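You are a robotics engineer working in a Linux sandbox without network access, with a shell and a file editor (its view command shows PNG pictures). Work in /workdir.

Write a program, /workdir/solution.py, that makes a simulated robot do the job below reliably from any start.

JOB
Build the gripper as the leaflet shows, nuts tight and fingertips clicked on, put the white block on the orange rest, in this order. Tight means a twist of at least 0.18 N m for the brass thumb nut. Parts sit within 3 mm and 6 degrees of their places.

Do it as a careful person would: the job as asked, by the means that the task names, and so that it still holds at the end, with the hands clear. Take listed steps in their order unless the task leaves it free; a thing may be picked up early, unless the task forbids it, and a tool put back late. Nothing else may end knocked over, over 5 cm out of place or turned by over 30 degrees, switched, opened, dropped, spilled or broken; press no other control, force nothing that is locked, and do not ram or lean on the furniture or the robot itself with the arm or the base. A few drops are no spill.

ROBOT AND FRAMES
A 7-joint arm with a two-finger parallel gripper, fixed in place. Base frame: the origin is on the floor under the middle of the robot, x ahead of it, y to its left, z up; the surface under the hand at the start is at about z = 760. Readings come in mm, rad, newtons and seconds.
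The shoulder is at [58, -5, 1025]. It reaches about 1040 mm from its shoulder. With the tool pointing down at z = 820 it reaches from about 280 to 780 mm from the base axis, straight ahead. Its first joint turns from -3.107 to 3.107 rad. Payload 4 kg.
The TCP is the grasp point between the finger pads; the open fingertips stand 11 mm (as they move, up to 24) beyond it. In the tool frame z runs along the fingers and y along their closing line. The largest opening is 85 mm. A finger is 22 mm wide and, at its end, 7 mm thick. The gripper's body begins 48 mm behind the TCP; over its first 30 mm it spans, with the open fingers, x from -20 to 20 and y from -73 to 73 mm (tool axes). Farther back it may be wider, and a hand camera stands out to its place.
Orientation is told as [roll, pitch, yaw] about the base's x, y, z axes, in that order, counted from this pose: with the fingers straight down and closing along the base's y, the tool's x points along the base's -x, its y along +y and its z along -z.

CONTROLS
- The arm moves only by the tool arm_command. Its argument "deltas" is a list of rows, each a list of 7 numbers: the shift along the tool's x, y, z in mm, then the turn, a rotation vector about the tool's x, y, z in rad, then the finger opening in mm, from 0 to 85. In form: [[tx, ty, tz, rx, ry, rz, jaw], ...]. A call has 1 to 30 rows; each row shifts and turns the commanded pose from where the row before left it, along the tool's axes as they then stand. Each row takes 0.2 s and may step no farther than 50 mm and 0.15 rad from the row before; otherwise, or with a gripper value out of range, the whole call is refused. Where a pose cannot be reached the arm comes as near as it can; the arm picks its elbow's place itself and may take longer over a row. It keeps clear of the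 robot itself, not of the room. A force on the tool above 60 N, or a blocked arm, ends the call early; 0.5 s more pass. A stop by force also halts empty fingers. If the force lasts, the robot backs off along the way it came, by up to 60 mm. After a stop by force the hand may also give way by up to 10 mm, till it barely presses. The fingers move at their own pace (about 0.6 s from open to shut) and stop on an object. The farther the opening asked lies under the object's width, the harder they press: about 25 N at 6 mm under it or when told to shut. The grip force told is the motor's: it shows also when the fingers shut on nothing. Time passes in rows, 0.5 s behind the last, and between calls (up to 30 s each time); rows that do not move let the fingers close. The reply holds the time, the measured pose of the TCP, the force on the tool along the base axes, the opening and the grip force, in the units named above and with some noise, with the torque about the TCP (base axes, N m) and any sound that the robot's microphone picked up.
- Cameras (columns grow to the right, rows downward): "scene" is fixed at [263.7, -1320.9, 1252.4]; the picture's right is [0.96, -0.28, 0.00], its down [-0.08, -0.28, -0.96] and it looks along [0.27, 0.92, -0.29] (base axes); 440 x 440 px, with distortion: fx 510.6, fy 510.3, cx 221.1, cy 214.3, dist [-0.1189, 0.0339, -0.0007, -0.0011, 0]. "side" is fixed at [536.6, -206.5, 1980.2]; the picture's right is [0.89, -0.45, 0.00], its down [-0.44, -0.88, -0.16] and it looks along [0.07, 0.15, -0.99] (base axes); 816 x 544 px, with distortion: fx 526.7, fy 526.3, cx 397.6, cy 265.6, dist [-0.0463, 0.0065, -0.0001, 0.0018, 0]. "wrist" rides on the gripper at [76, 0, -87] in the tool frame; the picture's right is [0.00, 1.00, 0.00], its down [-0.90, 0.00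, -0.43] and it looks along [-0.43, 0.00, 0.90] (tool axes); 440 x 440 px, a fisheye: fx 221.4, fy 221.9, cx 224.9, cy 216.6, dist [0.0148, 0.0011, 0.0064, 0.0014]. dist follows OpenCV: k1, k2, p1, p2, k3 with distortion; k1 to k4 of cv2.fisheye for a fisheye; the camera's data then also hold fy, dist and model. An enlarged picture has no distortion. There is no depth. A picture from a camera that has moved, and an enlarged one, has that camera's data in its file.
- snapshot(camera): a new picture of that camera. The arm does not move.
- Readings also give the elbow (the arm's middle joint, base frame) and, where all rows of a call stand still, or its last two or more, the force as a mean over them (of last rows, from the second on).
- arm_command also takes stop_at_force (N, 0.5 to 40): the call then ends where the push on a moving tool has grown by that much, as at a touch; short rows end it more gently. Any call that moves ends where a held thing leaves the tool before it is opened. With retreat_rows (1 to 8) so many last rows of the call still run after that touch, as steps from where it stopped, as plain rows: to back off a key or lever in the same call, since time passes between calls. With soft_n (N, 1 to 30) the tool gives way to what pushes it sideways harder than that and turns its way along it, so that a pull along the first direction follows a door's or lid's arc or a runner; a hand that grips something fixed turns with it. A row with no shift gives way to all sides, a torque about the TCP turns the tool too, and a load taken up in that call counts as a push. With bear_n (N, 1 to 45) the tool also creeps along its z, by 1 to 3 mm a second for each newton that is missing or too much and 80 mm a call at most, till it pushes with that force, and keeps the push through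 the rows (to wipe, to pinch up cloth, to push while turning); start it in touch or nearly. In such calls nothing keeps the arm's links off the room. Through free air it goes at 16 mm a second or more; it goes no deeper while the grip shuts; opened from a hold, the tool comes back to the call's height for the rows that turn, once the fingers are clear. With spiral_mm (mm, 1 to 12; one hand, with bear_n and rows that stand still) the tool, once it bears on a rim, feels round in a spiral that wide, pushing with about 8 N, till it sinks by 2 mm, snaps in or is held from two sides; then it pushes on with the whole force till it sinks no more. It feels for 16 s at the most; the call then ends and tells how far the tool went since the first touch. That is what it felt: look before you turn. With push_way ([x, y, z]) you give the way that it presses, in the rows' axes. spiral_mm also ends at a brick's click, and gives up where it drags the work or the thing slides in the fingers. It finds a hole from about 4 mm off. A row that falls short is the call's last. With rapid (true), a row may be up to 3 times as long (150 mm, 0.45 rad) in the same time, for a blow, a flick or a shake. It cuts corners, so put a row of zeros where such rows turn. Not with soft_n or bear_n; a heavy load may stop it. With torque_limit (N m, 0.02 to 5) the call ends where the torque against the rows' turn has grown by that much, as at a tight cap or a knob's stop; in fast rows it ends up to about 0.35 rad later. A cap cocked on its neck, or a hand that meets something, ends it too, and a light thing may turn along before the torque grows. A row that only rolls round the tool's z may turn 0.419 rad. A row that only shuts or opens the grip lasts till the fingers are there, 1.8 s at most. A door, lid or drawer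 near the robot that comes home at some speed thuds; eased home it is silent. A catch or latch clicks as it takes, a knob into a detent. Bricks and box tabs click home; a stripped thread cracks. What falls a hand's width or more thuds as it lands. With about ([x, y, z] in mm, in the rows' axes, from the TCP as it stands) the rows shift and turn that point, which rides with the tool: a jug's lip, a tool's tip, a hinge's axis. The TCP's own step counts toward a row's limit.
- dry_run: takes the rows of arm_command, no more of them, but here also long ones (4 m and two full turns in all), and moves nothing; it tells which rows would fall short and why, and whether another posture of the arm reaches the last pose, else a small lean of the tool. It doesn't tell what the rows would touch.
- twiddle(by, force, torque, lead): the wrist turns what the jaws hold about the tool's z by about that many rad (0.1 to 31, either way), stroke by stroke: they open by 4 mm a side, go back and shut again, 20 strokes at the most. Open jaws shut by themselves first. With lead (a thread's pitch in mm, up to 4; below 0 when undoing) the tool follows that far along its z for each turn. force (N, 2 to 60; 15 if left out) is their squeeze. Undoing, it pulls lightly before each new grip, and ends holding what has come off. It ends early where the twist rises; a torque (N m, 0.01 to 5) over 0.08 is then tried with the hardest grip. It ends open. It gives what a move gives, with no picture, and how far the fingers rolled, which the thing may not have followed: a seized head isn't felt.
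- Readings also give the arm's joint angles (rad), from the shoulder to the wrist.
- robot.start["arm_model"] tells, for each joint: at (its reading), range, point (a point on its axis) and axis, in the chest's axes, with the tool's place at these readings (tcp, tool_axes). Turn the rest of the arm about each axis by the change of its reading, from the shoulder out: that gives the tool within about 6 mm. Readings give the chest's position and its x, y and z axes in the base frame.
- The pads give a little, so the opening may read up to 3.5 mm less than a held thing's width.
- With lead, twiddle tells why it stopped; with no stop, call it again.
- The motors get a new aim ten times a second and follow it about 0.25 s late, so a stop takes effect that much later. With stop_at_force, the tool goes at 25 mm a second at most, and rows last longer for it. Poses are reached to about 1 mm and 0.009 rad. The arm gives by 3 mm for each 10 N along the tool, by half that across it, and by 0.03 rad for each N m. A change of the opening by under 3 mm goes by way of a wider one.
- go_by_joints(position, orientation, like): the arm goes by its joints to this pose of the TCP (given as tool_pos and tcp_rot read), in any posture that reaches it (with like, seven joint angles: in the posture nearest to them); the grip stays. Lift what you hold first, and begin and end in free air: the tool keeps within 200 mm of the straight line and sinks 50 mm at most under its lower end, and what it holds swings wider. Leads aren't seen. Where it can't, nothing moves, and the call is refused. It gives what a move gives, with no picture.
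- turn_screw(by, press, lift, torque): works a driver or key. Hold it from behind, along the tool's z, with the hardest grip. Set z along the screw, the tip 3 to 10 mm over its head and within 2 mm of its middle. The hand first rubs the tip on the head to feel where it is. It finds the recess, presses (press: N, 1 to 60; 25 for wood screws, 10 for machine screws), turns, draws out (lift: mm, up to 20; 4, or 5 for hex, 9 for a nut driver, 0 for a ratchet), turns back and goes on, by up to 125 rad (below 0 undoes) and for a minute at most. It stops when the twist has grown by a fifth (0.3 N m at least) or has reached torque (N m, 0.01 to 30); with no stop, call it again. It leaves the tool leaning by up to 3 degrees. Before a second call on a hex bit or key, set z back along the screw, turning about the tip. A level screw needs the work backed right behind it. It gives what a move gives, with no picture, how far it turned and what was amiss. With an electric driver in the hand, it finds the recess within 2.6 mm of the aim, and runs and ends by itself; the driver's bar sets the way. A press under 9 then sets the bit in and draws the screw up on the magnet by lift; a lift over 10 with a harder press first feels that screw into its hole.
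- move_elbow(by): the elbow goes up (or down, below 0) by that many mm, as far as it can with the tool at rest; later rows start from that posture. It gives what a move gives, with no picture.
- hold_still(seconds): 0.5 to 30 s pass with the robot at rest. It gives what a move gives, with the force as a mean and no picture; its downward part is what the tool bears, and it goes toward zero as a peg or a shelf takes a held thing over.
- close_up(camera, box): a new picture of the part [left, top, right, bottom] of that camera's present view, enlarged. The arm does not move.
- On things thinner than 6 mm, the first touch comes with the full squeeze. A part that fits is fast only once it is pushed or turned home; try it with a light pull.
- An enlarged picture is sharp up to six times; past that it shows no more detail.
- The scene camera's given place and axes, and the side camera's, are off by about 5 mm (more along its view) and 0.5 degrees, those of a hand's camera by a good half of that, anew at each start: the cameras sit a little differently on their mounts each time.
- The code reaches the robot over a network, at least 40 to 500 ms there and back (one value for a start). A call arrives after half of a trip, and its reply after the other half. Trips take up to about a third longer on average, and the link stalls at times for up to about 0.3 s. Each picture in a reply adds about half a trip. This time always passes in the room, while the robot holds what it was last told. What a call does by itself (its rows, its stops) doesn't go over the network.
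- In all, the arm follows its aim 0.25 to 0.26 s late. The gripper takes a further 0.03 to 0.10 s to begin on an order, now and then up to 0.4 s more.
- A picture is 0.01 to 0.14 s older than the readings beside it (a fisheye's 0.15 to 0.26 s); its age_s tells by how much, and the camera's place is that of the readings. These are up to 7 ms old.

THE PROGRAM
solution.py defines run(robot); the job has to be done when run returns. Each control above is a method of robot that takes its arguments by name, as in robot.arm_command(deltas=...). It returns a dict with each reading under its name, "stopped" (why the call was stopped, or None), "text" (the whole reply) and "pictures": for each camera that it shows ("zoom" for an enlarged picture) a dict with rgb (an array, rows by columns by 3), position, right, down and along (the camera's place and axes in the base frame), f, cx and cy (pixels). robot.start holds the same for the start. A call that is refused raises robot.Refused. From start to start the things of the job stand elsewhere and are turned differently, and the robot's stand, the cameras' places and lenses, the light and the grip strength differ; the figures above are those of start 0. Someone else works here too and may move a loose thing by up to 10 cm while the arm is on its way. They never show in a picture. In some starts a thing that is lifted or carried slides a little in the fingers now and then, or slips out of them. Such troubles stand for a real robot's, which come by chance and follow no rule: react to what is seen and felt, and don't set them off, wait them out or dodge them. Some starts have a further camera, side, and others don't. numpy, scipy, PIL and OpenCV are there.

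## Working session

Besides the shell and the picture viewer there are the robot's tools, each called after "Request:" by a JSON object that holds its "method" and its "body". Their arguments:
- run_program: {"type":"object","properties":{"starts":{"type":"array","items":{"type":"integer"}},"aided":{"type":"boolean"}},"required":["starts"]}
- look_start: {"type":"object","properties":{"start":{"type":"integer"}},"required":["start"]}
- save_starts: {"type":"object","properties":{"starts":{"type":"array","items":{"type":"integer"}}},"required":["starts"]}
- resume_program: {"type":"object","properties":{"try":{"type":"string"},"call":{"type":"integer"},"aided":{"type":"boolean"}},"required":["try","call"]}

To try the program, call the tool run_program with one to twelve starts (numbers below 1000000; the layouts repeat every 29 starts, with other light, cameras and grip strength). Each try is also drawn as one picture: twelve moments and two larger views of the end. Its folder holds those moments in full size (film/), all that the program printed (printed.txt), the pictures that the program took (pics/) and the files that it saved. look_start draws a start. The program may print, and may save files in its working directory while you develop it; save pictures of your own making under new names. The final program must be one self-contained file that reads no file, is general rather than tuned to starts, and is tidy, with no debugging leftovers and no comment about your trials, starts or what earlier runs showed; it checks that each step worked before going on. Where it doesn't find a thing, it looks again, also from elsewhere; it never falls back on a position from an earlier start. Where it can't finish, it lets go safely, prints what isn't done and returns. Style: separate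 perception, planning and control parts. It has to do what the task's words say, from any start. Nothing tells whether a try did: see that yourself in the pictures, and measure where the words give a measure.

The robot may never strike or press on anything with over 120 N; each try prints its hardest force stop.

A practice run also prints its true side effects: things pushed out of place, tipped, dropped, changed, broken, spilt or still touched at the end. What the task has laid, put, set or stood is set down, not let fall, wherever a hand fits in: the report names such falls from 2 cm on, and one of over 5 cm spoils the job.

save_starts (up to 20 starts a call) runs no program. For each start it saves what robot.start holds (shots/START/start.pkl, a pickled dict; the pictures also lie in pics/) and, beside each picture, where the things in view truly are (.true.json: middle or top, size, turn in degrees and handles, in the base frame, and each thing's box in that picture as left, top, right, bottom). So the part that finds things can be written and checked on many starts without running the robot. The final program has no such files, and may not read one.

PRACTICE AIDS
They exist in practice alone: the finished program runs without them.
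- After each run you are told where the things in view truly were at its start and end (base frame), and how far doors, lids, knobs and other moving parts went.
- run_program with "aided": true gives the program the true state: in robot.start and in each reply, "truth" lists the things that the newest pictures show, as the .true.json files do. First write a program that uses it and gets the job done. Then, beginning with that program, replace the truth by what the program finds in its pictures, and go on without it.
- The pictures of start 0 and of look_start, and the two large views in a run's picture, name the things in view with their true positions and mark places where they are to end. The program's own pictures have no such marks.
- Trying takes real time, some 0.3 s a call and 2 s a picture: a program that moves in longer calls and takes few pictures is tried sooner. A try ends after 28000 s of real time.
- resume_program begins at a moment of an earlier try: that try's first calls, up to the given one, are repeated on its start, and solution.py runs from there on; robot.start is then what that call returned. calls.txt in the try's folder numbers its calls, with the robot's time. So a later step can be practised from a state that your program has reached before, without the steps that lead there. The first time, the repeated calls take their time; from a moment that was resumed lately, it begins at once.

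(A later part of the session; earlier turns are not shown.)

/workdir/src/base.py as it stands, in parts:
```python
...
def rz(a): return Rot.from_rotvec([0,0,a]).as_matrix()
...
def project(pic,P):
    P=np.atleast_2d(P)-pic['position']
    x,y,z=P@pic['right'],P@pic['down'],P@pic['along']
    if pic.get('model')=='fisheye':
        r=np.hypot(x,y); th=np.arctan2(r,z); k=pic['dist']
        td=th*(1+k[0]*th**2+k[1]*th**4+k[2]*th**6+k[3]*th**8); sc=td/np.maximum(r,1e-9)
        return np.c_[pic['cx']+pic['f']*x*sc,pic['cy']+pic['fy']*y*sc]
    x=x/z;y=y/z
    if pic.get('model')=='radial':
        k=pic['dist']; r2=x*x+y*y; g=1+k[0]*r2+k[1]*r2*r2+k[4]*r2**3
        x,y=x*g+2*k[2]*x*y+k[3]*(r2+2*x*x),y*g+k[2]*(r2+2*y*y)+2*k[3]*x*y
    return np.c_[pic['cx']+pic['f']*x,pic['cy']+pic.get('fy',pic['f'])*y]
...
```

View /workdir/v/a.png

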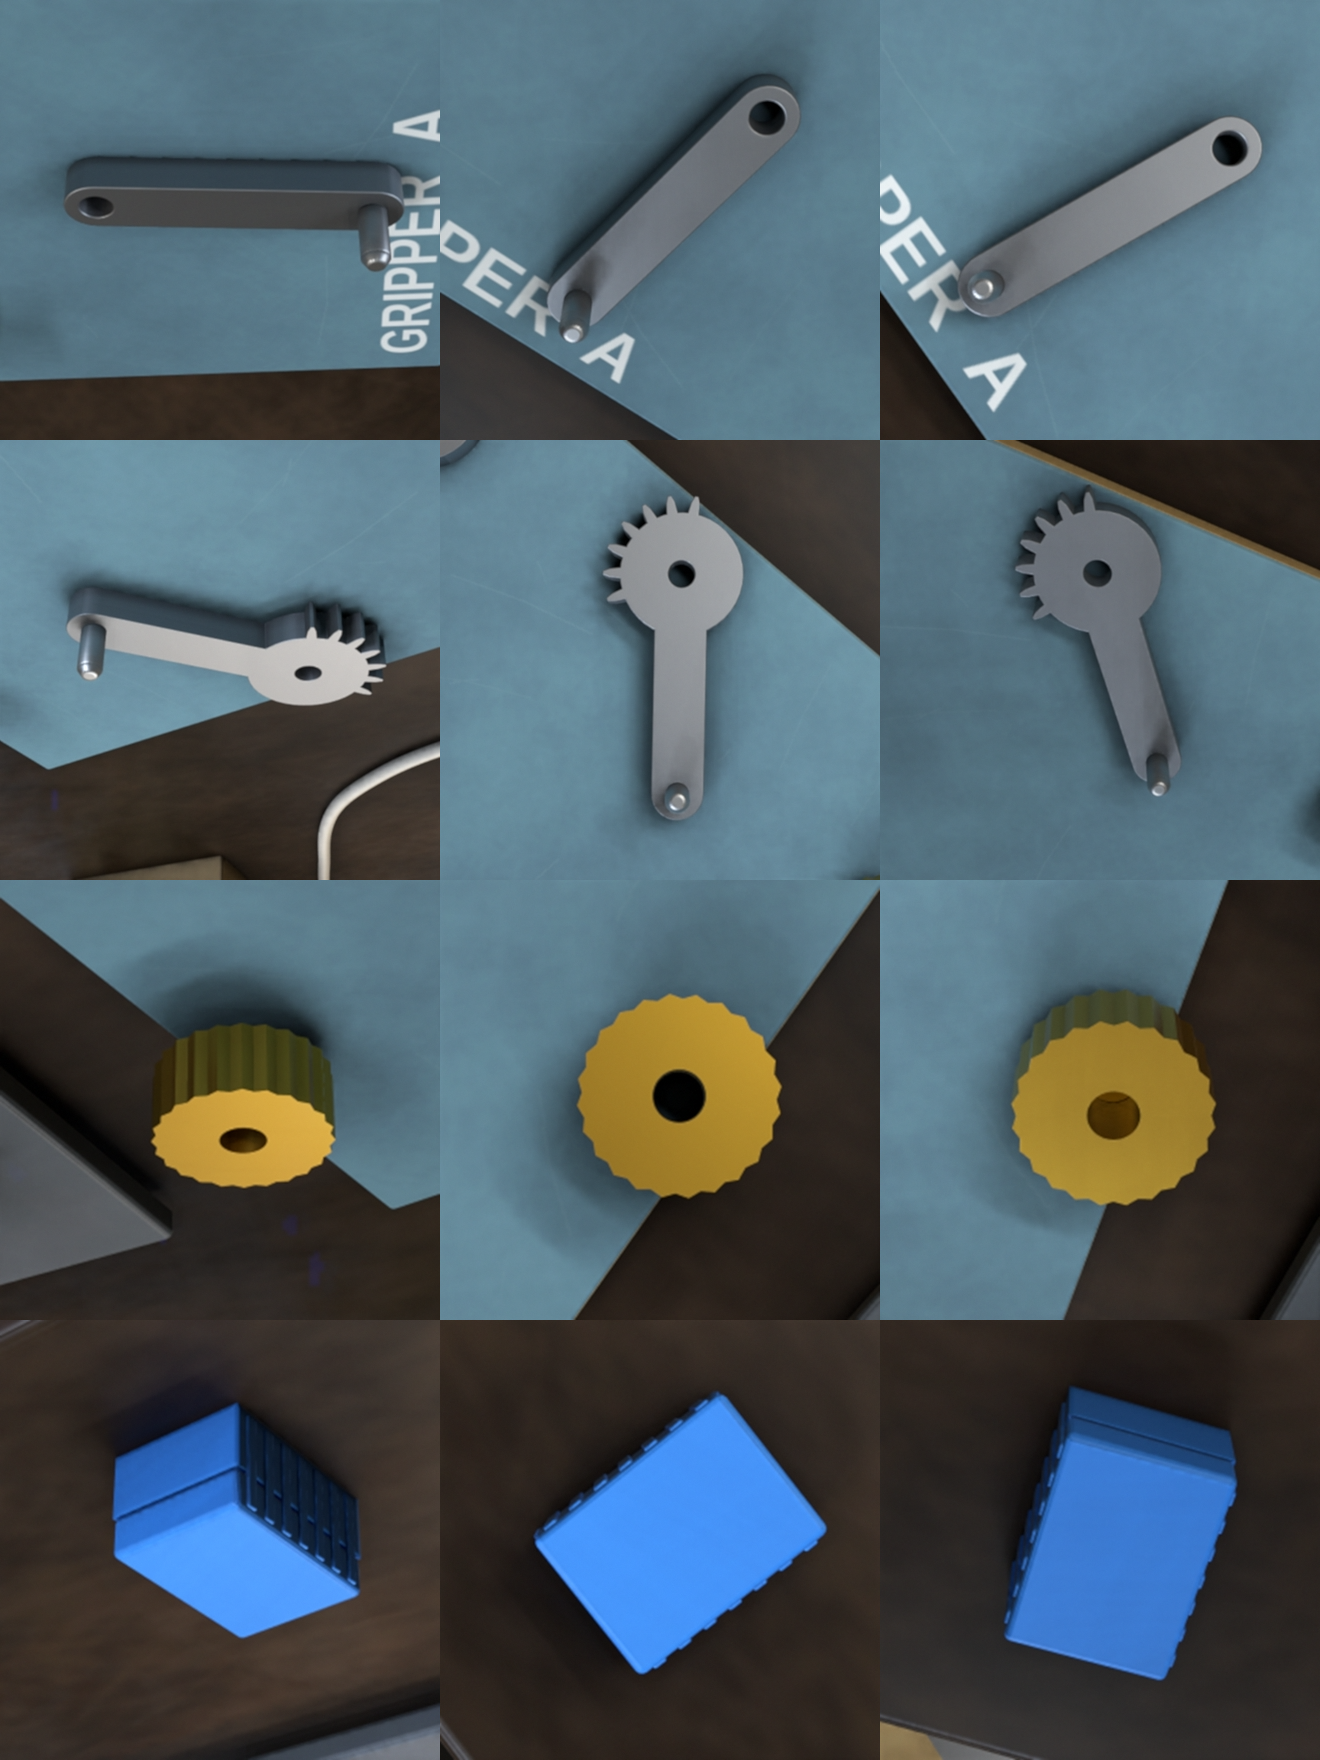

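View /workdir/v/b.png

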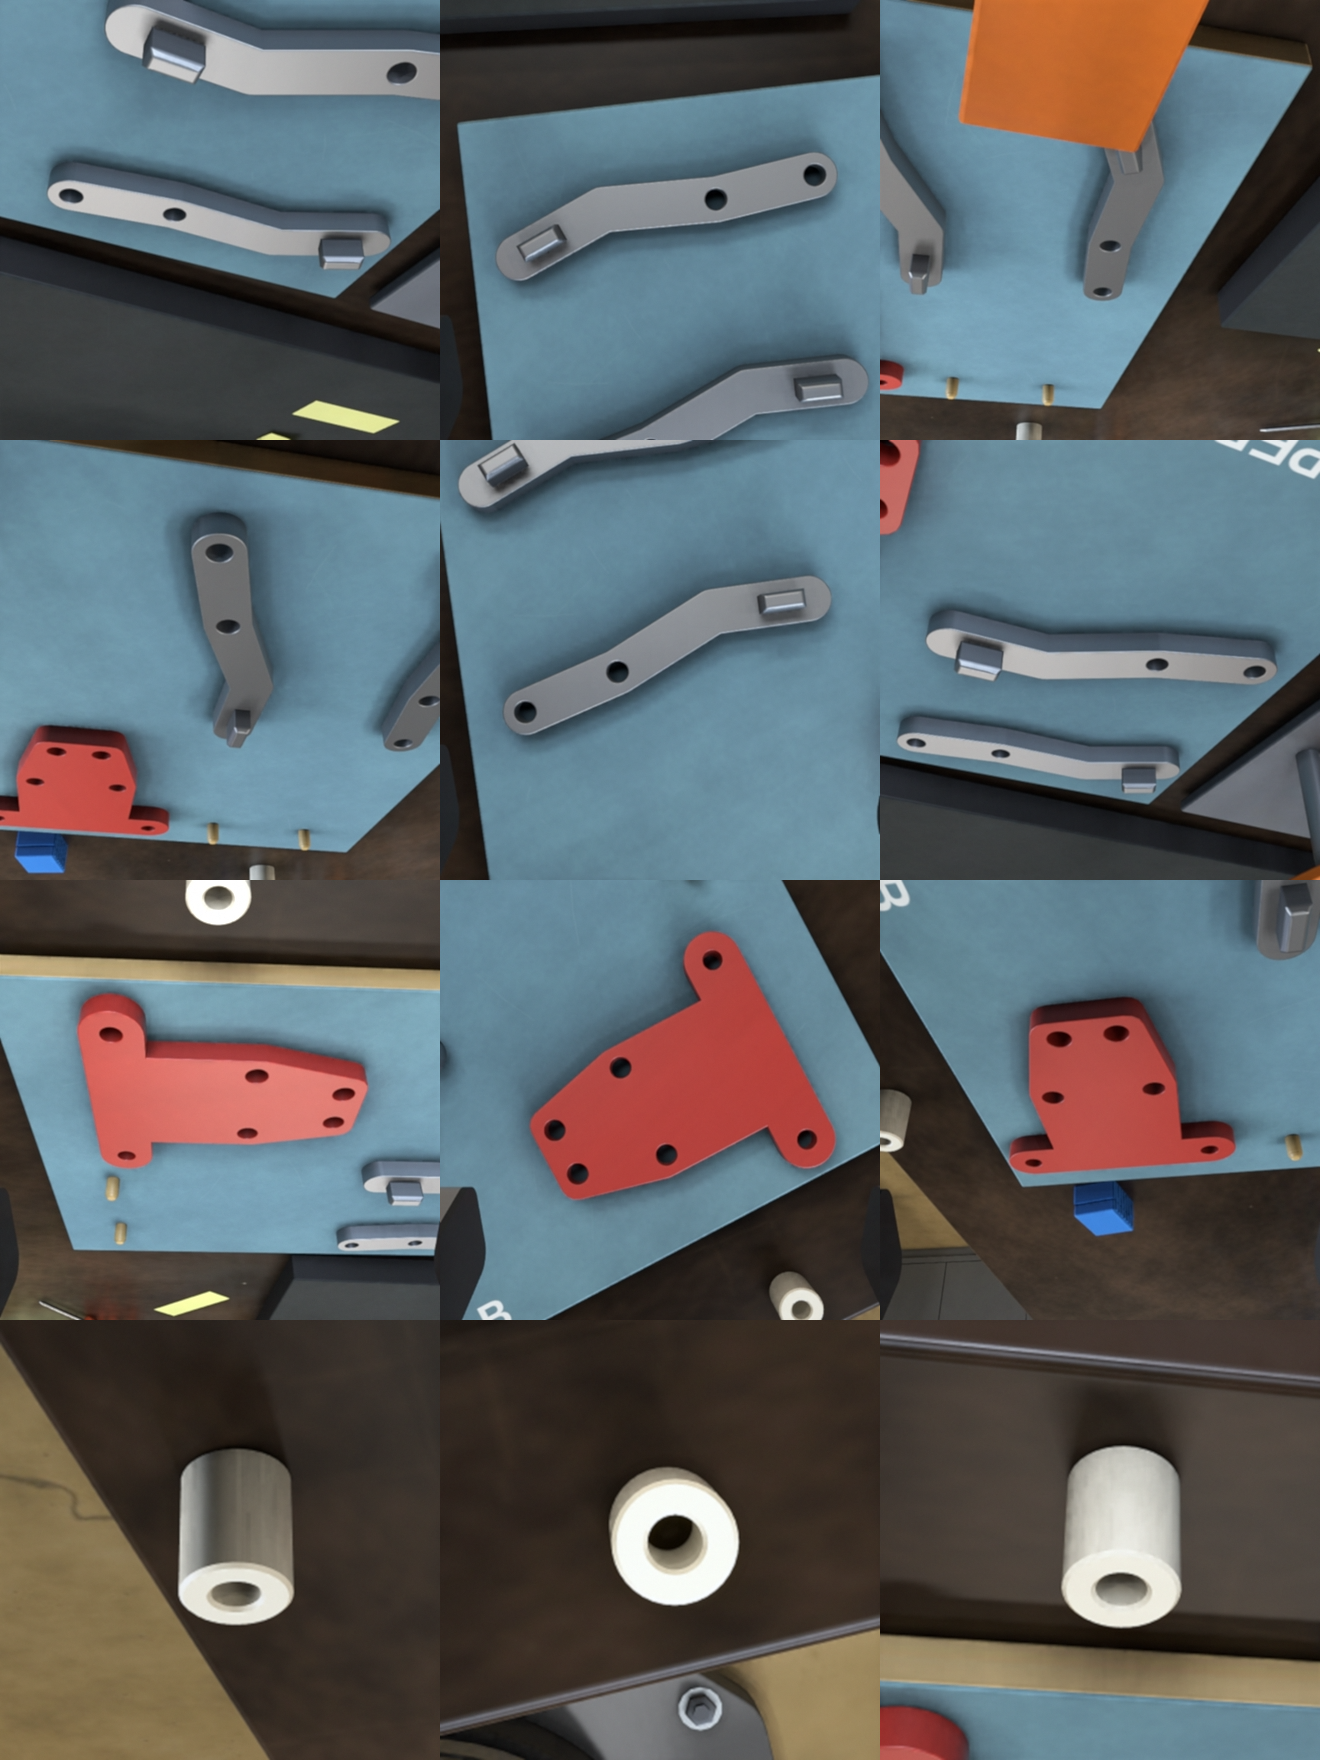

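```bash
cd /workdir; cat > v/ba.py <<'EOF'
import pickle,numpy as np,cv2,sys
sys.path.insert(0,'/workdir')
from src.base import *
from scipy.optimize import least_squares
S=pickle.load(open('runs/005_start27/shots.pkl','rb'))
O={0:dict(Lp=(101,136),Lm=(147,102),G=(235,163),Sp=(187,388),Sm=(387,270),fo=(102,184),fi=(150,152),ri=(219,232),ro=(175,262)),
1:dict(fo=(630,92),fi=(687,118),ri=(636,214),ro=(581,192),Lp=(717,89),Lm=(769,115),G=(745,211),Sp=(511,297),Sm=(727,381)),
2:dict(fo=(1232,178),fi=(1211,228),ri=(1099,178),ro=(1124,124),Lp=(1269,282),Lm=(1240,324),G=(1143,306),Sp=(1061,106),Sm=(971,324)),
3:dict(fo=(250,756),fi=(202,734),ri=(257,638),ro=(306,665),Lp=(178,813),Lm=(132,794),G=(149,706),Sp=(392,674),Sm=(163,556)),
4:dict(fo=(570,717),fi=(571,666),ri=(688,669),ro=(685,720),Lp=(506,700),Lm=(507,650),G=(610,627),Sp=(755,815),Sm=(795,595)),
5:dict(Lp=(1058,770),Lm=(1016,762),G=(1031,714),Sp=(1265,736),Sm=(1042,668)),
6:dict(G=(225,1184),Lm=(290,1215),Lp=(331,1203),Sm=(76,1185),Sp=(285,1099)),
8:dict(G=(1024,1118),Lm=(986,1213),Lp=(1030,1247),Sm=(1076,940),Sp=(1276,1094),fo=(1103,1227),fi=(1056,1192),ri=(1126,1101),ro=(1172,1135))}
names=list(O[0])
def corr(s,c):
    Rc=np.c_[s['right'],s['down'],s['along']]; R2=Rc@Rot.from_rotvec(c[3:6]).as_matrix()
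    return dict(s,position=s['position']+Rc@c[:3],right=R2[:,0],down=R2[:,1],along=R2[:,2])
def res(x):
    r=[]
    for v,o in O.items():
        s=corr(S[3*v],x[:6])
        for n,uv in o.items():
            i=names.index(n); r+=list(project(s,x[6+3*i:9+3*i])[0]-(np.array(uv)%440-0.5))
    return np.array(r)
x=np.r_[np.zeros(6),np.tile([474,280,820.],9)]
f=least_squares(res,x,x_scale='jac'); print(f.x[:6],np.std(f.fun))
Rj=rz(np.radians(-91))
for i,n in enumerate(names): print(n,np.round(Rj.T@(f.x[6+3*i:9+3*i]-[474,195,760]),2))
np.save('v/c27.npy',f.x[:6])
EOF
python3 v/ba.py
```

```text
[-0.81774477  0.72109513 -1.25219049 -0.00370684 -0.00560947  0.00403517] 0.8467328316660453
Lp [-40.42   9.49  62.61]
Lm [-40.8   -8.26  62.91]
G [-72.73 -16.83  62.81]
Sp [-120.11   38.13   82.47]
Sm [-120.58  -35.36   82.6 ]
fo [-61.95  29.17  38.49]
fi [-61.69   8.7   38.74]
ri [-102.81    8.83   38.57]
ro [-102.86   29.23   39.04]
```

```bash
cd /workdir; cat > v/rect.py <<'EOF'
import pickle,numpy as np,cv2,sys
sys.path.insert(0,'/workdir')
from src.base import *
def corr(s,c):
    Rc=np.c_[s['right'],s['down'],s['along']]; R2=Rc@Rot.from_rotvec(c[3:6]).as_matrix()
    return dict(s,position=s['position']+Rc@c[:3],right=R2[:,0],down=R2[:,1],along=R2[:,2])
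def rect(s,o,ex,ey,xr,yr,k=10,grid=5):
    xs=np.arange(xr[0],xr[1],1/k); ys=np.arange(yr[1],yr[0],-1/k)
    X,Y=np.meshgrid(xs,ys); P=o+X[...,None]*ex+Y[...,None]*ey
    uv=project(s,P.reshape(-1,3)).reshape(*X.shape,2).astype(np.float32)
    im=cv2.remap(s['rgb'],uv[...,0],uv[...,1],cv2.INTER_CUBIC)[...,::-1].copy()
    im=(255*(im/255.)**0.75).astype(np.uint8)
    ov=im.copy()
    for x in range(int(np.ceil(xr[0]/grid))*grid,int(xr[1])+1,grid):
        u=int(round((x-xr[0])*k)); cv2.line(ov,(u,0),(u,im.shape[0]),(0,255,255) if x%(2*grid)==0 else (0,160,0),1)
        if x%(2*grid)==0: cv2.putText(im,str(x),(u+2,12),0,0.4,(255,255,255),1);cv2.putText(ov,str(x),(u+2,12),0,0.4,(255,255,255),1)
    for y in range(int(np.ceil(yr[0]/grid))*grid,int(yr[1])+1,grid):
        v=int(round((yr[1]-y)*k)); cv2.line(ov,(0,v),(im.shape[1],v),(0,255,255) if y%(2*grid)==0 else (0,160,0),1)
        if y%(2*grid)==0: cv2.putText(im,str(y),(2,v-2),0,0.4,(255,255,255),1);cv2.putText(ov,str(y),(2,v-2),0,0.4,(255,255,255),1)
    return cv2.addWeighted(im,0.7,ov,0.3,0)
if __name__=='__main__':
    c=np.load('v/c27.npy')
    S=pickle.load(open('runs/006_start27/shots.pkl','rb'))
    def R(i,cen,yaw,z,xr,yr):
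        M=rz(np.radians(yaw)); return rect(corr(S[i],c),np.array([cen[0],cen[1],z-1.5]),M[:,0],M[:,1],xr,yr)
    A=np.vstack([R(8,(540,553),-4,778,(-60,60),(-22,22)),R(20,(518,463),-136,778,(-60,60),(-22,22)),R(15,(384,549),179,778,(-60,60),(-10,10)),R(51,(505,-40),115,778,(-60,60),(-22,22))])
    cv2.imwrite('v/a.png',A)
    B=np.vstack([R(63,(392,-168),92,778,(-60,60),(-52,52)),R(3,(482,605),-172,808,(-60,60),(-15,15))])
    cv2.imwrite('v/b.png',B)
EOF
python3 v/rect.py
```

```text
(no output)
```

View /workdir/v/a.png

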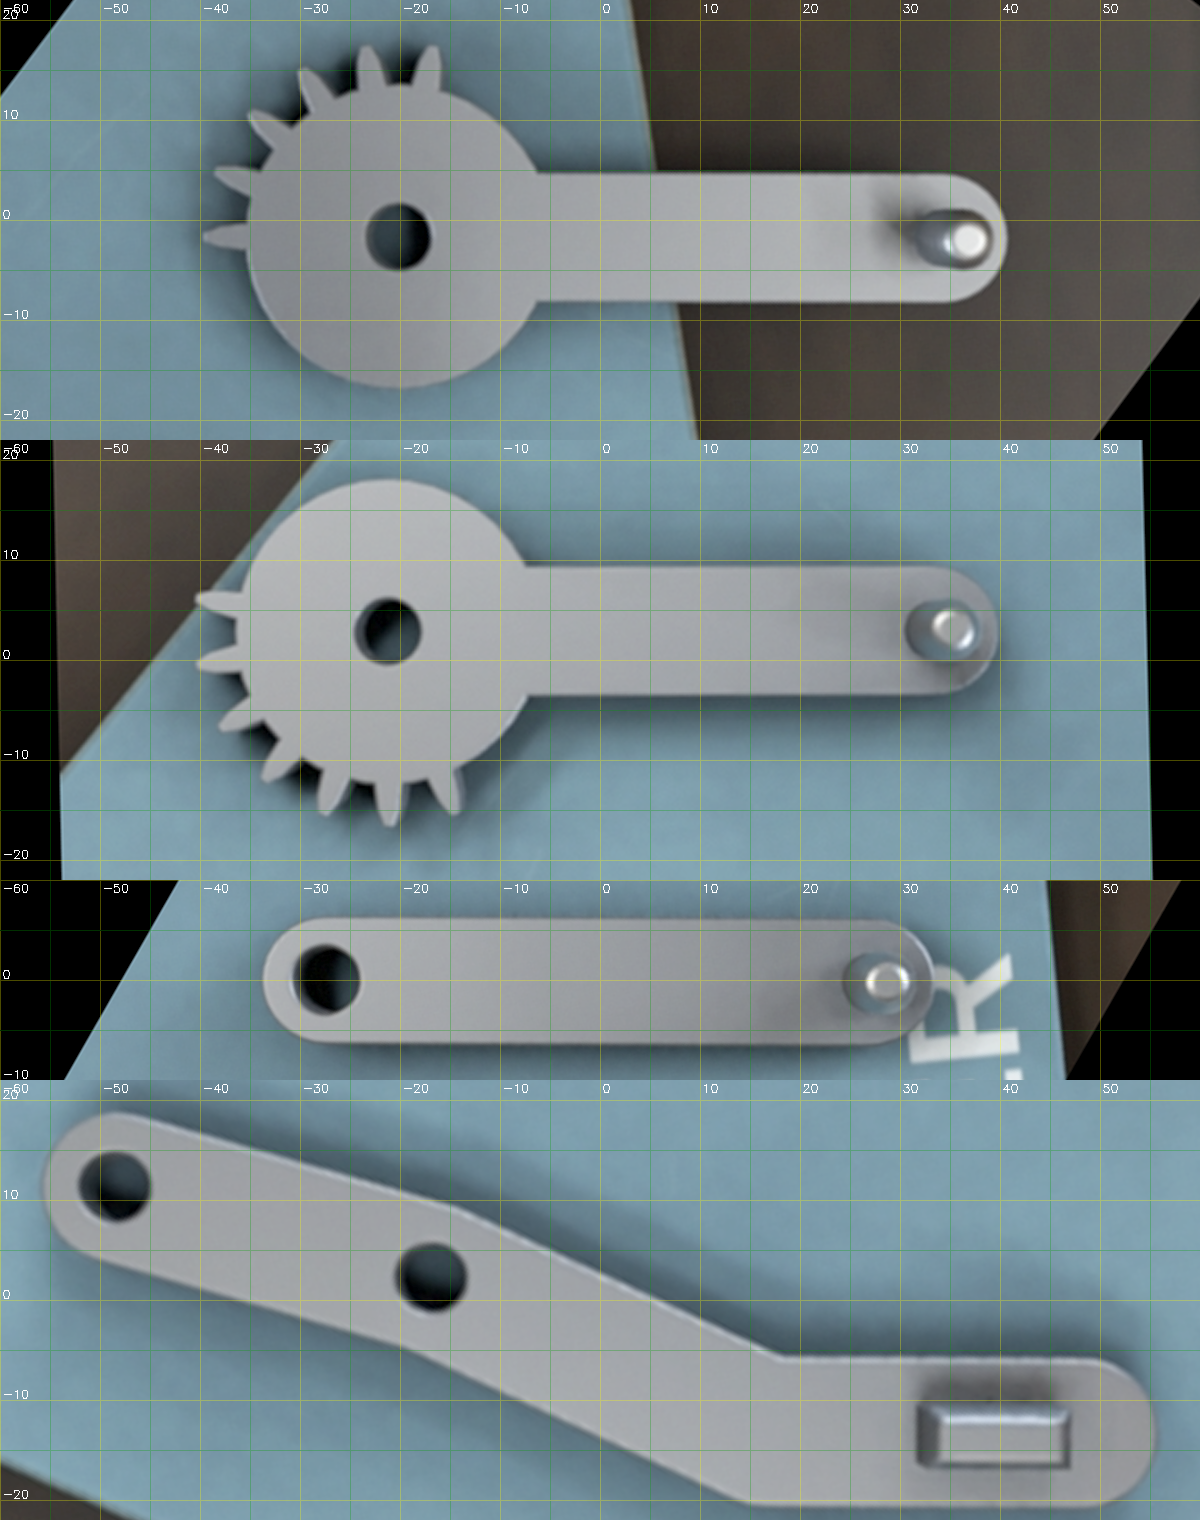

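View /workdir/v/b.png

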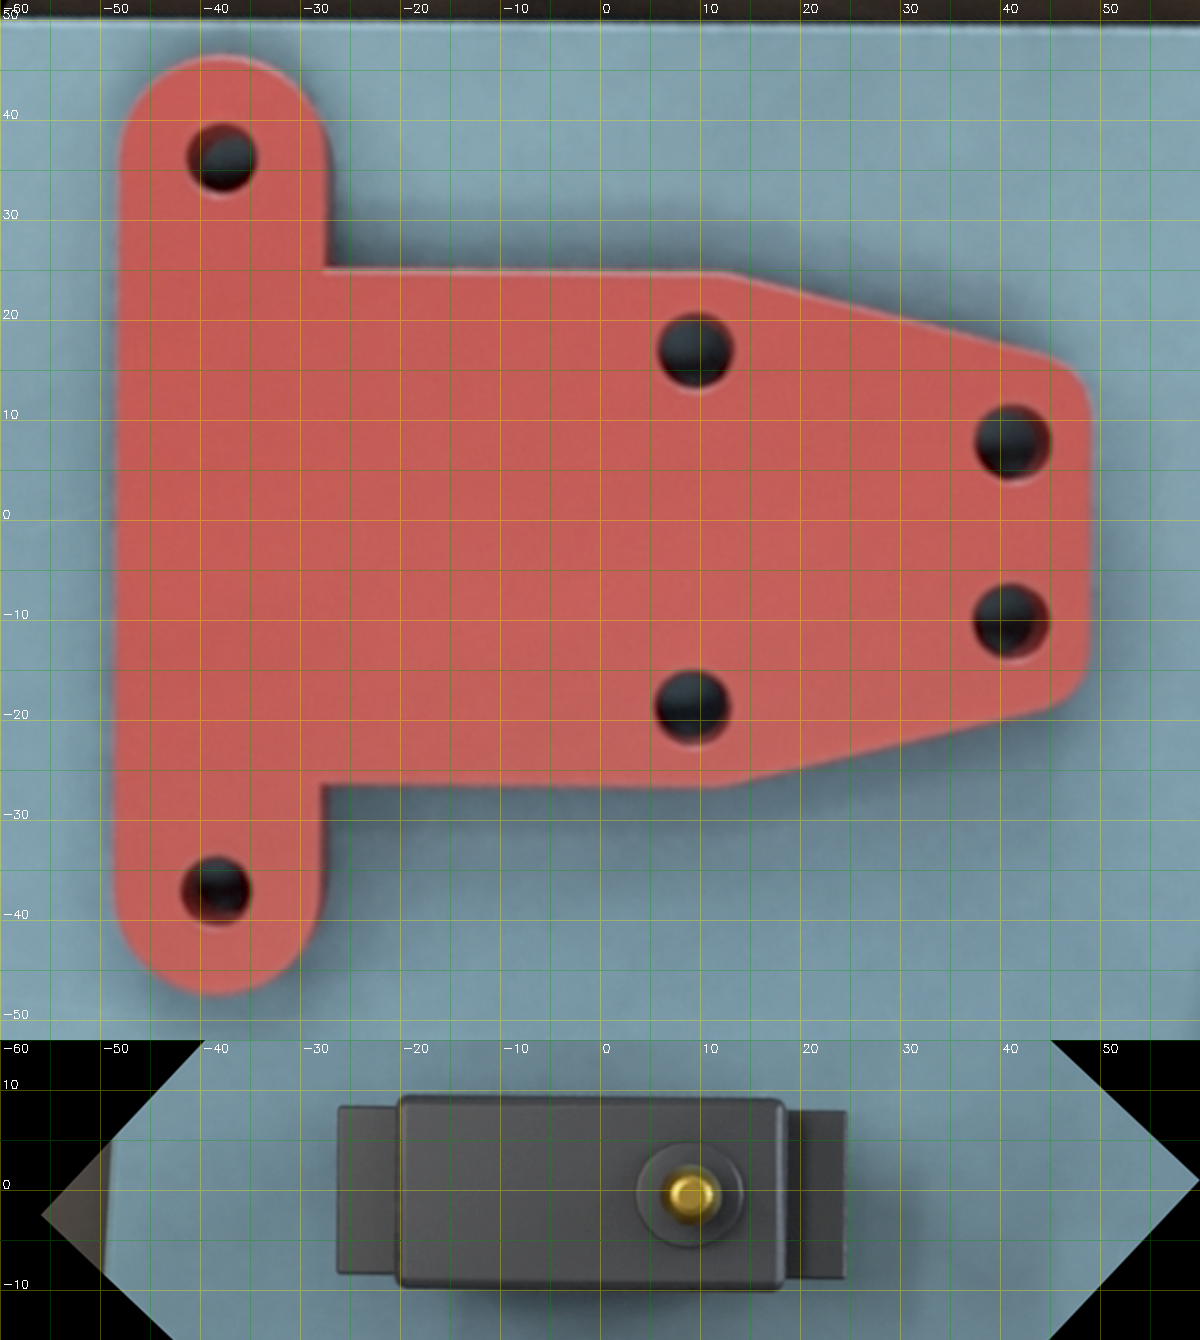

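```bash
cd /workdir; cat > src/s00_head.py <<'EOF'
"""Builds the gripper of the leaflet on its jig and lays the white block on the orange rest.

The file has five parts: geometry helpers, the shapes of the parts, perception (fitting those
shapes to the hand camera's pictures), planning (reach, clearance, grasps) and control.
Lengths are in mm, angles in rad, poses are 4 x 4 matrices in the base frame.
"""
import itertools
from collections import namedtuple
from functools import lru_cache

import cv2
import numpy as np
from scipy.spatial.transform import Rotation

# ======================================================================================
# Geometry helpers
# ======================================================================================

X, Y, Z = np.eye(3)
DEG = np.pi / 180


def turn(vector):
    """Rotation matrix of a rotation vector."""
    return cv2.Rodrigues(np.asarray(vector, float))[0]


def turn_vector(rotation):
    """Rotation vector of a rotation matrix."""
    return Rotation.from_matrix(rotation[:3, :3]).as_rotvec()


def pose(place=(0, 0, 0), rotation=None):
    out = np.eye(4)
    out[:3, 3] = place
    if rotation is not None:
        out[:3, :3] = rotation
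    return out


def flat_pose(x, y, z, yaw=0.0):
    return pose((x, y, z), turn(Z * yaw))


def inverse(frame):
    return pose(-frame[:3, :3].T @ frame[:3, 3], frame[:3, :3].T)


def apply(frame, points):
    return np.asarray(points, float) @ frame[:3, :3].T + frame[:3, 3]


def shifted(frame, offset):
    """The frame moved by an offset that is given in base axes."""
    return pose(frame[:3, 3] + offset, frame[:3, :3])


def turned_about(frame, vector, pivot):
    """The frame turned by a rotation vector (base axes) about a point."""
    rotation = turn(vector)
    return pose(pivot + rotation @ (frame[:3, 3] - pivot), rotation @ frame[:3, :3])


def length(vector):
    return float(np.linalg.norm(vector))


def unit(vector):
    vector = np.asarray(vector, float)
    return vector / np.maximum(np.linalg.norm(vector, axis=-1, keepdims=True), 1e-9)


def wrap(angle):
    return (angle + np.pi) % (2 * np.pi) - np.pi


def heading(vector):
    return float(np.arctan2(vector[1], vector[0]))


def angle_between(a, b):
    return float(np.arccos(np.clip(unit(a) @ unit(b), -1, 1)))


def shortest_turn(a, b):
    """Rotation vector that brings direction a to direction b."""
    axis = np.cross(a, b)
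    if length(axis) < 1e-9:
        axis = np.cross(a, X if abs(unit(a)[0]) < 0.9 else Y)
    return unit(axis) * angle_between(a, b)


def axes_along(z_axis, x_hint):
    """Right-handed axes with the given z and with x as near to the hint as can be."""
    z_axis = unit(z_axis)
    y_axis = unit(np.cross(z_axis, x_hint))
    return np.column_stack([np.cross(y_axis, z_axis), y_axis, z_axis])

EOF
cat > src/s10_solid.py <<'EOF'

# ======================================================================================
# Shapes
# ======================================================================================

def arc(x, y, radius, start, end):
    """Points on a circle from one angle to another (degrees)."""
    angles = np.radians(np.linspace(start, end, int(np.ceil(abs(end - start) / 12.01)) + 1))
    return [(x + radius * np.cos(a), y + radius * np.sin(a)) for a in angles]


def circle(x, y, radius):
    return arc(x, y, radius, 0, 360)[:-1]


def rectangle(x0, x1, y0, y1):
    return [(x0, y0), (x1, y0), (x1, y1), (x0, y1)]


def mirrored(outline):
    return [(x, -y) for x, y in outline[::-1]]


class Solid:
    """A rigid shape made of upright prisms and cones.

    It keeps points along its edges, each with the edge's direction and the normals of the two
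    faces that meet there, and a voxel grid that tells what the shape hides.
    """

    def __init__(self, spacing=1.5, voxel=0.5):
        self.spacing, self.voxel = spacing, voxel
        self.pieces, self._rows = [], []

    def _add(self, points, tangents, normals_a, normals_b, crease, weight):
        columns = np.broadcast_arrays(points, tangents, normals_a, normals_b)
        tags = np.broadcast_to([crease, weight], (len(points), 2))
        self._rows.append(np.hstack(columns + (tags,)))

    def rim(self, outline, z, facing, weight=1.0):
        """The edge round a level face; the outline runs anticlockwise round the material."""
        corners = np.array(outline, float)
        sides = np.roll(corners, -1, 0) - corners
        lengths = np.linalg.norm(sides, axis=1)
        ends = np.cumsum(lengths)
        count = max(12, int(ends[-1] / self.spacing))
        along = (np.arange(count) + 0.5) * ends[-1] / count
        side = np.searchsorted(ends, along)
        share = 1 - (ends[side] - along) / lengths[side]
        points = np.c_[corners[side] + share[:, None] * sides[side], np.full(count, z)]
        tangents = np.c_[unit(sides[side]), np.zeros(count)]
        self._add(points, tangents, Z * facing, np.cross(tangents, Z), True, weight)
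        return self

    def prism(self, outline, z0, z1, holes=(), top=1.0, bottom=0.6, walls=1.0, upper=None):
        """An extruded outline (tapering to upper, if given); the weights tell how clear its edges are."""
        low = np.c_[np.array(outline, float), np.full(len(outline), z0)]
        high = np.c_[np.array(upper or outline, float), np.full(len(outline), z1)]
        for ring, z, facing, weight in ((high, z1, 1, top), (low, z0, -1, bottom)):
            if weight:
                self.rim(ring[:, :2], z, facing, weight)
                for hole in holes:
                    self.rim(hole[::-1], z, facing, weight)
        after = unit(np.cross(np.roll(low, -1, 0) - low, high - low))
        before = np.roll(after, 1, 0)
        crease = np.sum(after * before, axis=1) < np.cos(28 * DEG)
        convex = np.cross(before, after)[:, 2] > 0
        count = max(1, int((z1 - z0) / self.spacing))
        for share in (np.arange(count) + 0.5) / count if walls else ():
            for is_crease in (True, False):
                keep = convex & (crease == is_crease)
                if keep.any():
                    self._add((low + share * (high - low))[keep], unit(high - low)[keep],
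                              before[keep], after[keep], is_crease, walls)
        self.pieces.append(((low[:, :2] + high[:, :2]) / 2, z0, z1, holes))
        return self

    def pin(self, x, y, radius, z0, z1, taper=0.0, tip_radius=None, foot=0.0):
        """An upright round pin, whose last part may taper."""
        shank = circle(x, y, radius)
        self.prism(shank, z0, z1 - taper, top=0.0 if taper else 1.0, bottom=foot)
        if taper:
            self.prism(shank, z1 - taper, z1, bottom=0, upper=circle(x, y, tip_radius))
        return self

    def done(self):
        rows = np.vstack(self._rows)
        self.points, self.tangents, self.normals_a, self.normals_b = np.split(rows[:, :12], 4, axis=1)
        self.crease, self.weights = rows[:, 12] > 0, rows[:, 13]
        self.corners = np.vstack([np.c_[outline, np.full(len(outline), z)]
                                  for outline, z0, z1, _ in self.pieces for z in (z0, z1)])
        self.low, self.high = self.corners.min(0), self.corners.max(0)
        self.centre = (self.low + self.high) / 2
        self.radius = float(np.linalg.norm(self.corners - self.centre, axis=1).max())
        self._grid = None
        return self

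    def grid(self):
        """Voxels that lie well inside the shape, with an empty border."""
        if self._grid is None:
            size = np.ceil((self.high - self.low) / self.voxel).astype(int) + 3
            self._grid = np.zeros(size, bool)
            for outline, z0, z1, _ in self.pieces:
                mask = np.zeros(size[:2], np.uint8)
                cells = (outline - self.low[:2]) / self.voxel + 1
                cv2.fillPoly(mask, [np.round(cells[:, ::-1] * 16).astype(np.int32)], 1, shift=4)
                mask = cv2.erode(mask, np.ones((3, 3), np.uint8)) > 0
                first, last = (np.array([z0, z1]) - self.low[2]) / self.voxel + 1
                self._grid[mask, int(np.ceil(first + 0.5)):int(np.floor(last + 0.5))] = True
        return self._grid

    def contains(self, points):
        grid = self.grid()
        cells = np.clip(np.rint((points - self.low) / self.voxel + 1), 0, np.array(grid.shape) - 1).astype(int)
        return grid[cells[..., 0], cells[..., 1], cells[..., 2]]

    def hides(self, points, eye):
        """Which of the points (in the shape's frame) the shape hides from the eye."""
        rays = unit(eye - points) + 1e-9
        to_low, to_high = (self.low - points) / rays, (self.high - points) / rays
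        enter = np.maximum(np.minimum(to_low, to_high).max(1), 2 * self.voxel)
        leave = np.minimum(np.maximum(to_low, to_high).min(1), np.linalg.norm(eye - points, axis=1))
        hidden = leave > enter
        if hidden.any():
            span = (leave - enter)[hidden]
            steps = enter[hidden, None] + span[:, None] * np.linspace(0, 1, int(min(60, span.max() / 1.2)) + 2)
            hidden[hidden] = self.contains(points[hidden, None] + steps[..., None] * rays[hidden, None]).any(1)
        return hidden

    def edges_seen_from(self, eye):
        """Indices of the edge points that show from the eye, and which of them are outline."""
        rays = unit(eye - self.points)
        front_a = np.sum(self.normals_a * rays, axis=1) > 0
        front_b = np.sum(self.normals_b * rays, axis=1) > 0
        outline = front_a != front_b
        across = np.abs(np.sum(self.tangents * rays, axis=1)) < 0.96
        index = np.flatnonzero((outline | (front_a & front_b & self.crease)) & across)
        index = index[~self.hides(self.points[index], eye)]
        return index, outline[index]

EOF
cat > src/s20_view.py <<'EOF'

# ======================================================================================
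# Perception: pictures and the fit of a shape to their edges
# ======================================================================================

def camera_pose(picture):
    axes = np.column_stack([picture["right"], picture["down"], picture["along"]])
    return pose(picture["position"], Rotation.from_matrix(axes).as_matrix())


class View:
    """An enlarged (pinhole) picture with its camera's pose, and what stood in its way."""

    def __init__(self, picture, mount=None, blockers=()):
        self.rgb = np.ascontiguousarray(picture["rgb"])
        self.f, self.middle = picture["f"], np.array([picture["cx"], picture["cy"]], float)
        self.told = camera_pose(picture)
        self.frame = self.told if mount is None else self.told @ mount
        self.blockers = list(blockers)
        self._slopes = None

    @property
    def eye(self):
        return self.frame[:3, 3]

    def project(self, points):
        local = (np.asarray(points, float) - self.eye) @ self.frame[:3, :3]
        return self.middle + self.f * local[..., :2] / np.maximum(local[..., 2:], 1e-3)

    def ray(self, pixel):
        return unit(self.frame[:3, :3] @ np.r_[(np.asarray(pixel) - self.middle) / self.f, 1.0])

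    def shows(self, pixels, margin=2):
        size = np.array(self.rgb.shape[1::-1])
        return np.all((pixels > margin) & (pixels < size - 1 - margin), axis=-1)

    def blocked(self, points):
        hidden = np.zeros(len(points), bool)
        for solid, frame in self.blockers:
            back = inverse(frame)
            hidden |= solid.hides(apply(back, points), apply(back, self.eye))
        return hidden

    def pixel_size(self, point):
        return float((point - self.eye) @ self.frame[:3, 2]) / self.f

    def slopes(self):
        """Colour gradients along columns and rows, and the local brightness."""
        if self._slopes is None:
            smooth = cv2.GaussianBlur(self.rgb.astype(np.float32), (0, 0), 0.9)
            self._slopes = (cv2.Sobel(smooth, -1, 1, 0, scale=0.125), cv2.Sobel(smooth, -1, 0, 1, scale=0.125),
                            cv2.blur(smooth.mean(2), (7, 7)))
        return self._slopes


def sample(image, pixels):
    pixels = pixels.astype(np.float32)
    return cv2.remap(image, pixels[..., 0], pixels[..., 1], cv2.INTER_LINEAR, borderMode=cv2.BORDER_REPLICATE)


Matches = namedtuple("Matches", "index points pixels normals offsets strength weights")


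def match_edges(view, solid, frame, reach, limit=450):
    """For the shape's visible edge points, the likeliest picture edge within reach (pixels)."""
    index, outline = solid.edges_seen_from(apply(inverse(frame), view.eye))
    every = len(index) // limit + 1
    index, outline = index[::every], outline[::every]
    points = apply(frame, solid.points[index])
    pixels = view.project(points)
    keep = view.shows(pixels, 3)
    keep[keep] = ~view.blocked(points[keep])
    if keep.sum() < 5:
        return None
    index, outline, points, pixels = index[keep], outline[keep], points[keep], pixels[keep]
    tangents = unit(view.project(points + 0.1 * solid.tangents[index] @ frame[:3, :3].T) - pixels)
    normals = np.c_[-tangents[:, 1], tangents[:, 0]]
    steps = np.arange(-np.ceil(reach) - 1, np.ceil(reach) + 1.1)
    line = pixels[:, None] + steps[:, None] * normals[:, None]
    by_column, by_row, brightness = view.slopes()
    along_line = [line + shift * tangents[:, None] for shift in (-1.5, 0, 1.5)]
    slope_u = sum(sample(by_column, spot) for spot in along_line) / 3
    slope_v = sum(sample(by_row, spot) for spot in along_line) / 3
    n_u, n_v = normals[:, 0, None, None], normals[:, 1, None, None]
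    across = np.sqrt(np.mean((slope_u * n_u + slope_v * n_v) ** 2, axis=2))
    lengthwise = np.sqrt(np.mean((slope_v * n_u - slope_u * n_v) ** 2, axis=2))
    left, mid, right = across[:, :-2], across[:, 1:-1], across[:, 2:]
    contrast = ((across - 1.2 * lengthwise - 0.25) / (sample(brightness, line) + 40))[:, 1:-1]
    strength = np.where((mid > left) & (mid >= right), np.maximum(contrast, 0), 0)
    strength = strength / (strength + 0.015)
    offsets = steps[1:-1] + 0.5 * (left - right) / np.minimum(left - 2 * mid + right, -1e-6) * (strength > 0)
    best = np.argmax(strength ** 2 * np.exp(-1.5 * (offsets / reach) ** 2), axis=1)
    rows = np.arange(len(index))
    weights = solid.weights[index] * np.where(outline, 1.0, 0.7)
    return Matches(index, points, pixels, normals, offsets[rows, best], strength[rows, best], weights)


def pixel_pull(view, matches):
    """How each match's offset changes as its point moves in the base frame (pixels per mm)."""
    local = (matches.points - view.eye) @ view.frame[:3, :3]
    depth = local[:, 2:]
    inward = -np.sum(matches.normals * local[:, :2], axis=1, keepdims=True) / depth
    return (view.f / depth * np.c_[matches.normals, inward]) @ view.frame[:3, :3].T


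def robust_step(jacobian, offsets, weights, scale, stiffness, strain):
    """Least-squares step that plays down outliers, with springs toward the expected values."""
    step = np.zeros(jacobian.shape[1])
    for narrowing in (1.5, 1.0, 0.7):
        rest = (offsets - jacobian @ step) / (scale * narrowing)
        weighted = jacobian.T * (weights / (1 + rest ** 2) ** 2)
        step = np.linalg.solve(weighted @ jacobian + stiffness + 1e-3 * np.eye(len(step)),
                               weighted @ offsets - stiffness @ strain)
    return step


def support(views, solid, frame, tolerance=1.2):
    """Share (0 to 1) of the shape's visible edges that the pictures bear out."""
    found = total = 0.0
    for view in views:
        matches = match_edges(view, solid, frame, 2 * tolerance)
        if matches is not None:
            found += np.sum(matches.weights * matches.strength * np.exp(-0.5 * (matches.offsets / tolerance) ** 2))
            total += matches.weights.sum()
    return found / total if total > 12 else 0.0


def fit_pose(views, solid, frame, reach=4.0, expected=None, springs=None, rounds=9):
    """Moves the shape from a first guess (good to about reach mm) onto the pictures' edges.

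    springs is a 6 x 6 stiffness (shift of the shape's centre, then turn, in base axes) that
    draws the result toward the expected pose.
    """
    expected = frame if expected is None else expected
    springs = np.zeros((6, 6)) if springs is None else springs
    damping = np.diag([0.3] * 3 + [0.3 * solid.radius ** 2] * 3)
    for progress in np.minimum(np.linspace(0, 1.25, rounds), 1):
        centre = apply(frame, solid.centre)
        rows, offsets, weights, scales = [], [], [], []
        for view in views:
            pixels = max(2.0, reach / view.pixel_size(centre)) ** (1 - progress) * 2.0 ** progress
            matches = match_edges(view, solid, frame, pixels)
            if matches is not None:
                pull = pixel_pull(view, matches)
                rows.append(np.c_[pull, np.cross(matches.points - centre, pull)])
                offsets.append(matches.offsets)
                weights.append(matches.weights * matches.strength ** 2)
                scales.append(np.full(len(pull), 0.6 * pixels))
        if not rows:
            break
        strain = np.r_[centre - apply(expected, solid.centre), turn_vector(frame[:3, :3] @ expected[:3, :3].T)]
        strain = np.linalg.solve(springs + damping, springs @ strain)
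        step = robust_step(np.vstack(rows), np.concatenate(offsets), np.concatenate(weights),
                           np.concatenate(scales), springs + damping, strain)
        frame = shifted(turned_about(frame, step[3:], centre), step[:3])
    return frame

EOF
cat > dev.py <<'EOF'
import glob,pickle,json,sys,os,time
def load(upto='s99'):
    src=''.join(open(f).read() for f in sorted(glob.glob('/workdir/src/s[0-9][0-9]_*.py')) if os.path.basename(f)[:3]<=upto)
    return src
def lib(g,upto='s99'):
    src=load(upto); open('/workdir/v/_lib.py','w').write(src)
    exec(compile(src,'/workdir/v/_lib.py','exec'),g)
    exec(compile(open('/workdir/src/draw.py').read(),'/workdir/src/draw.py','exec'),g)
EOF
cat > src/draw.py <<'EOF'
def overlay(view,items,k=2,gamma=0.7,reach=2.5):
    im=(255*(view.rgb[...,::-1]/255.)**gamma).astype(np.uint8)
    im=cv2.resize(im,None,fx=k,fy=k,interpolation=cv2.INTER_CUBIC)
    for solid,frame in items:
        m=match_edges(view,solid,frame,reach,3000)
        if m is None: continue
        for p,o,s in zip(m.pixels,m.offsets,m.strength):
            c=(0,255,0) if s>0.25 and abs(o)<1.2 else (0,255,255) if s>0.25 else (0,0,255)
            q=((p+0.5)*k-0.5)
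            cv2.circle(im,(int(q[0]*16),int(q[1]*16)),int(10 if k>1 else 6),c,-1,cv2.LINE_AA,4)
    return im
def sheet(ims,n,name):
    ims=list(ims); h=max(i.shape[0] for i in ims); w=max(i.shape[1] for i in ims)
    ims=[np.pad(i,((0,h-i.shape[0]),(0,w-i.shape[1]),(0,0))) for i in ims]
    while len(ims)%n: ims.append(np.zeros_like(ims[0]))
    cv2.imwrite(name,np.vstack([np.hstack(ims[i:i+n]) for i in range(0,len(ims),n)]))
def label(im,t,y=14):
    cv2.putText(im,t,(4,y),0,0.45,(0,0,0),3); cv2.putText(im,t,(4,y),0,0.45,(255,255,255),1); return im
EOF
cat > v/jr.py <<'EOF'
import sys; sys.path.insert(0,'/workdir/v')
from rect import *
c=np.load('v/c27.npy')
S=pickle.load(open('runs/005_start27/shots.pkl','rb'))
cv2.imwrite('v/a.png',np.vstack([np.hstack([S[i]['rgb'] for i in r]) for r in ([1,4,7],[13,16,19],[2,8,17])])[...,::-1])
EOF
python3 v/jr.py
```

```text
(no output)
```

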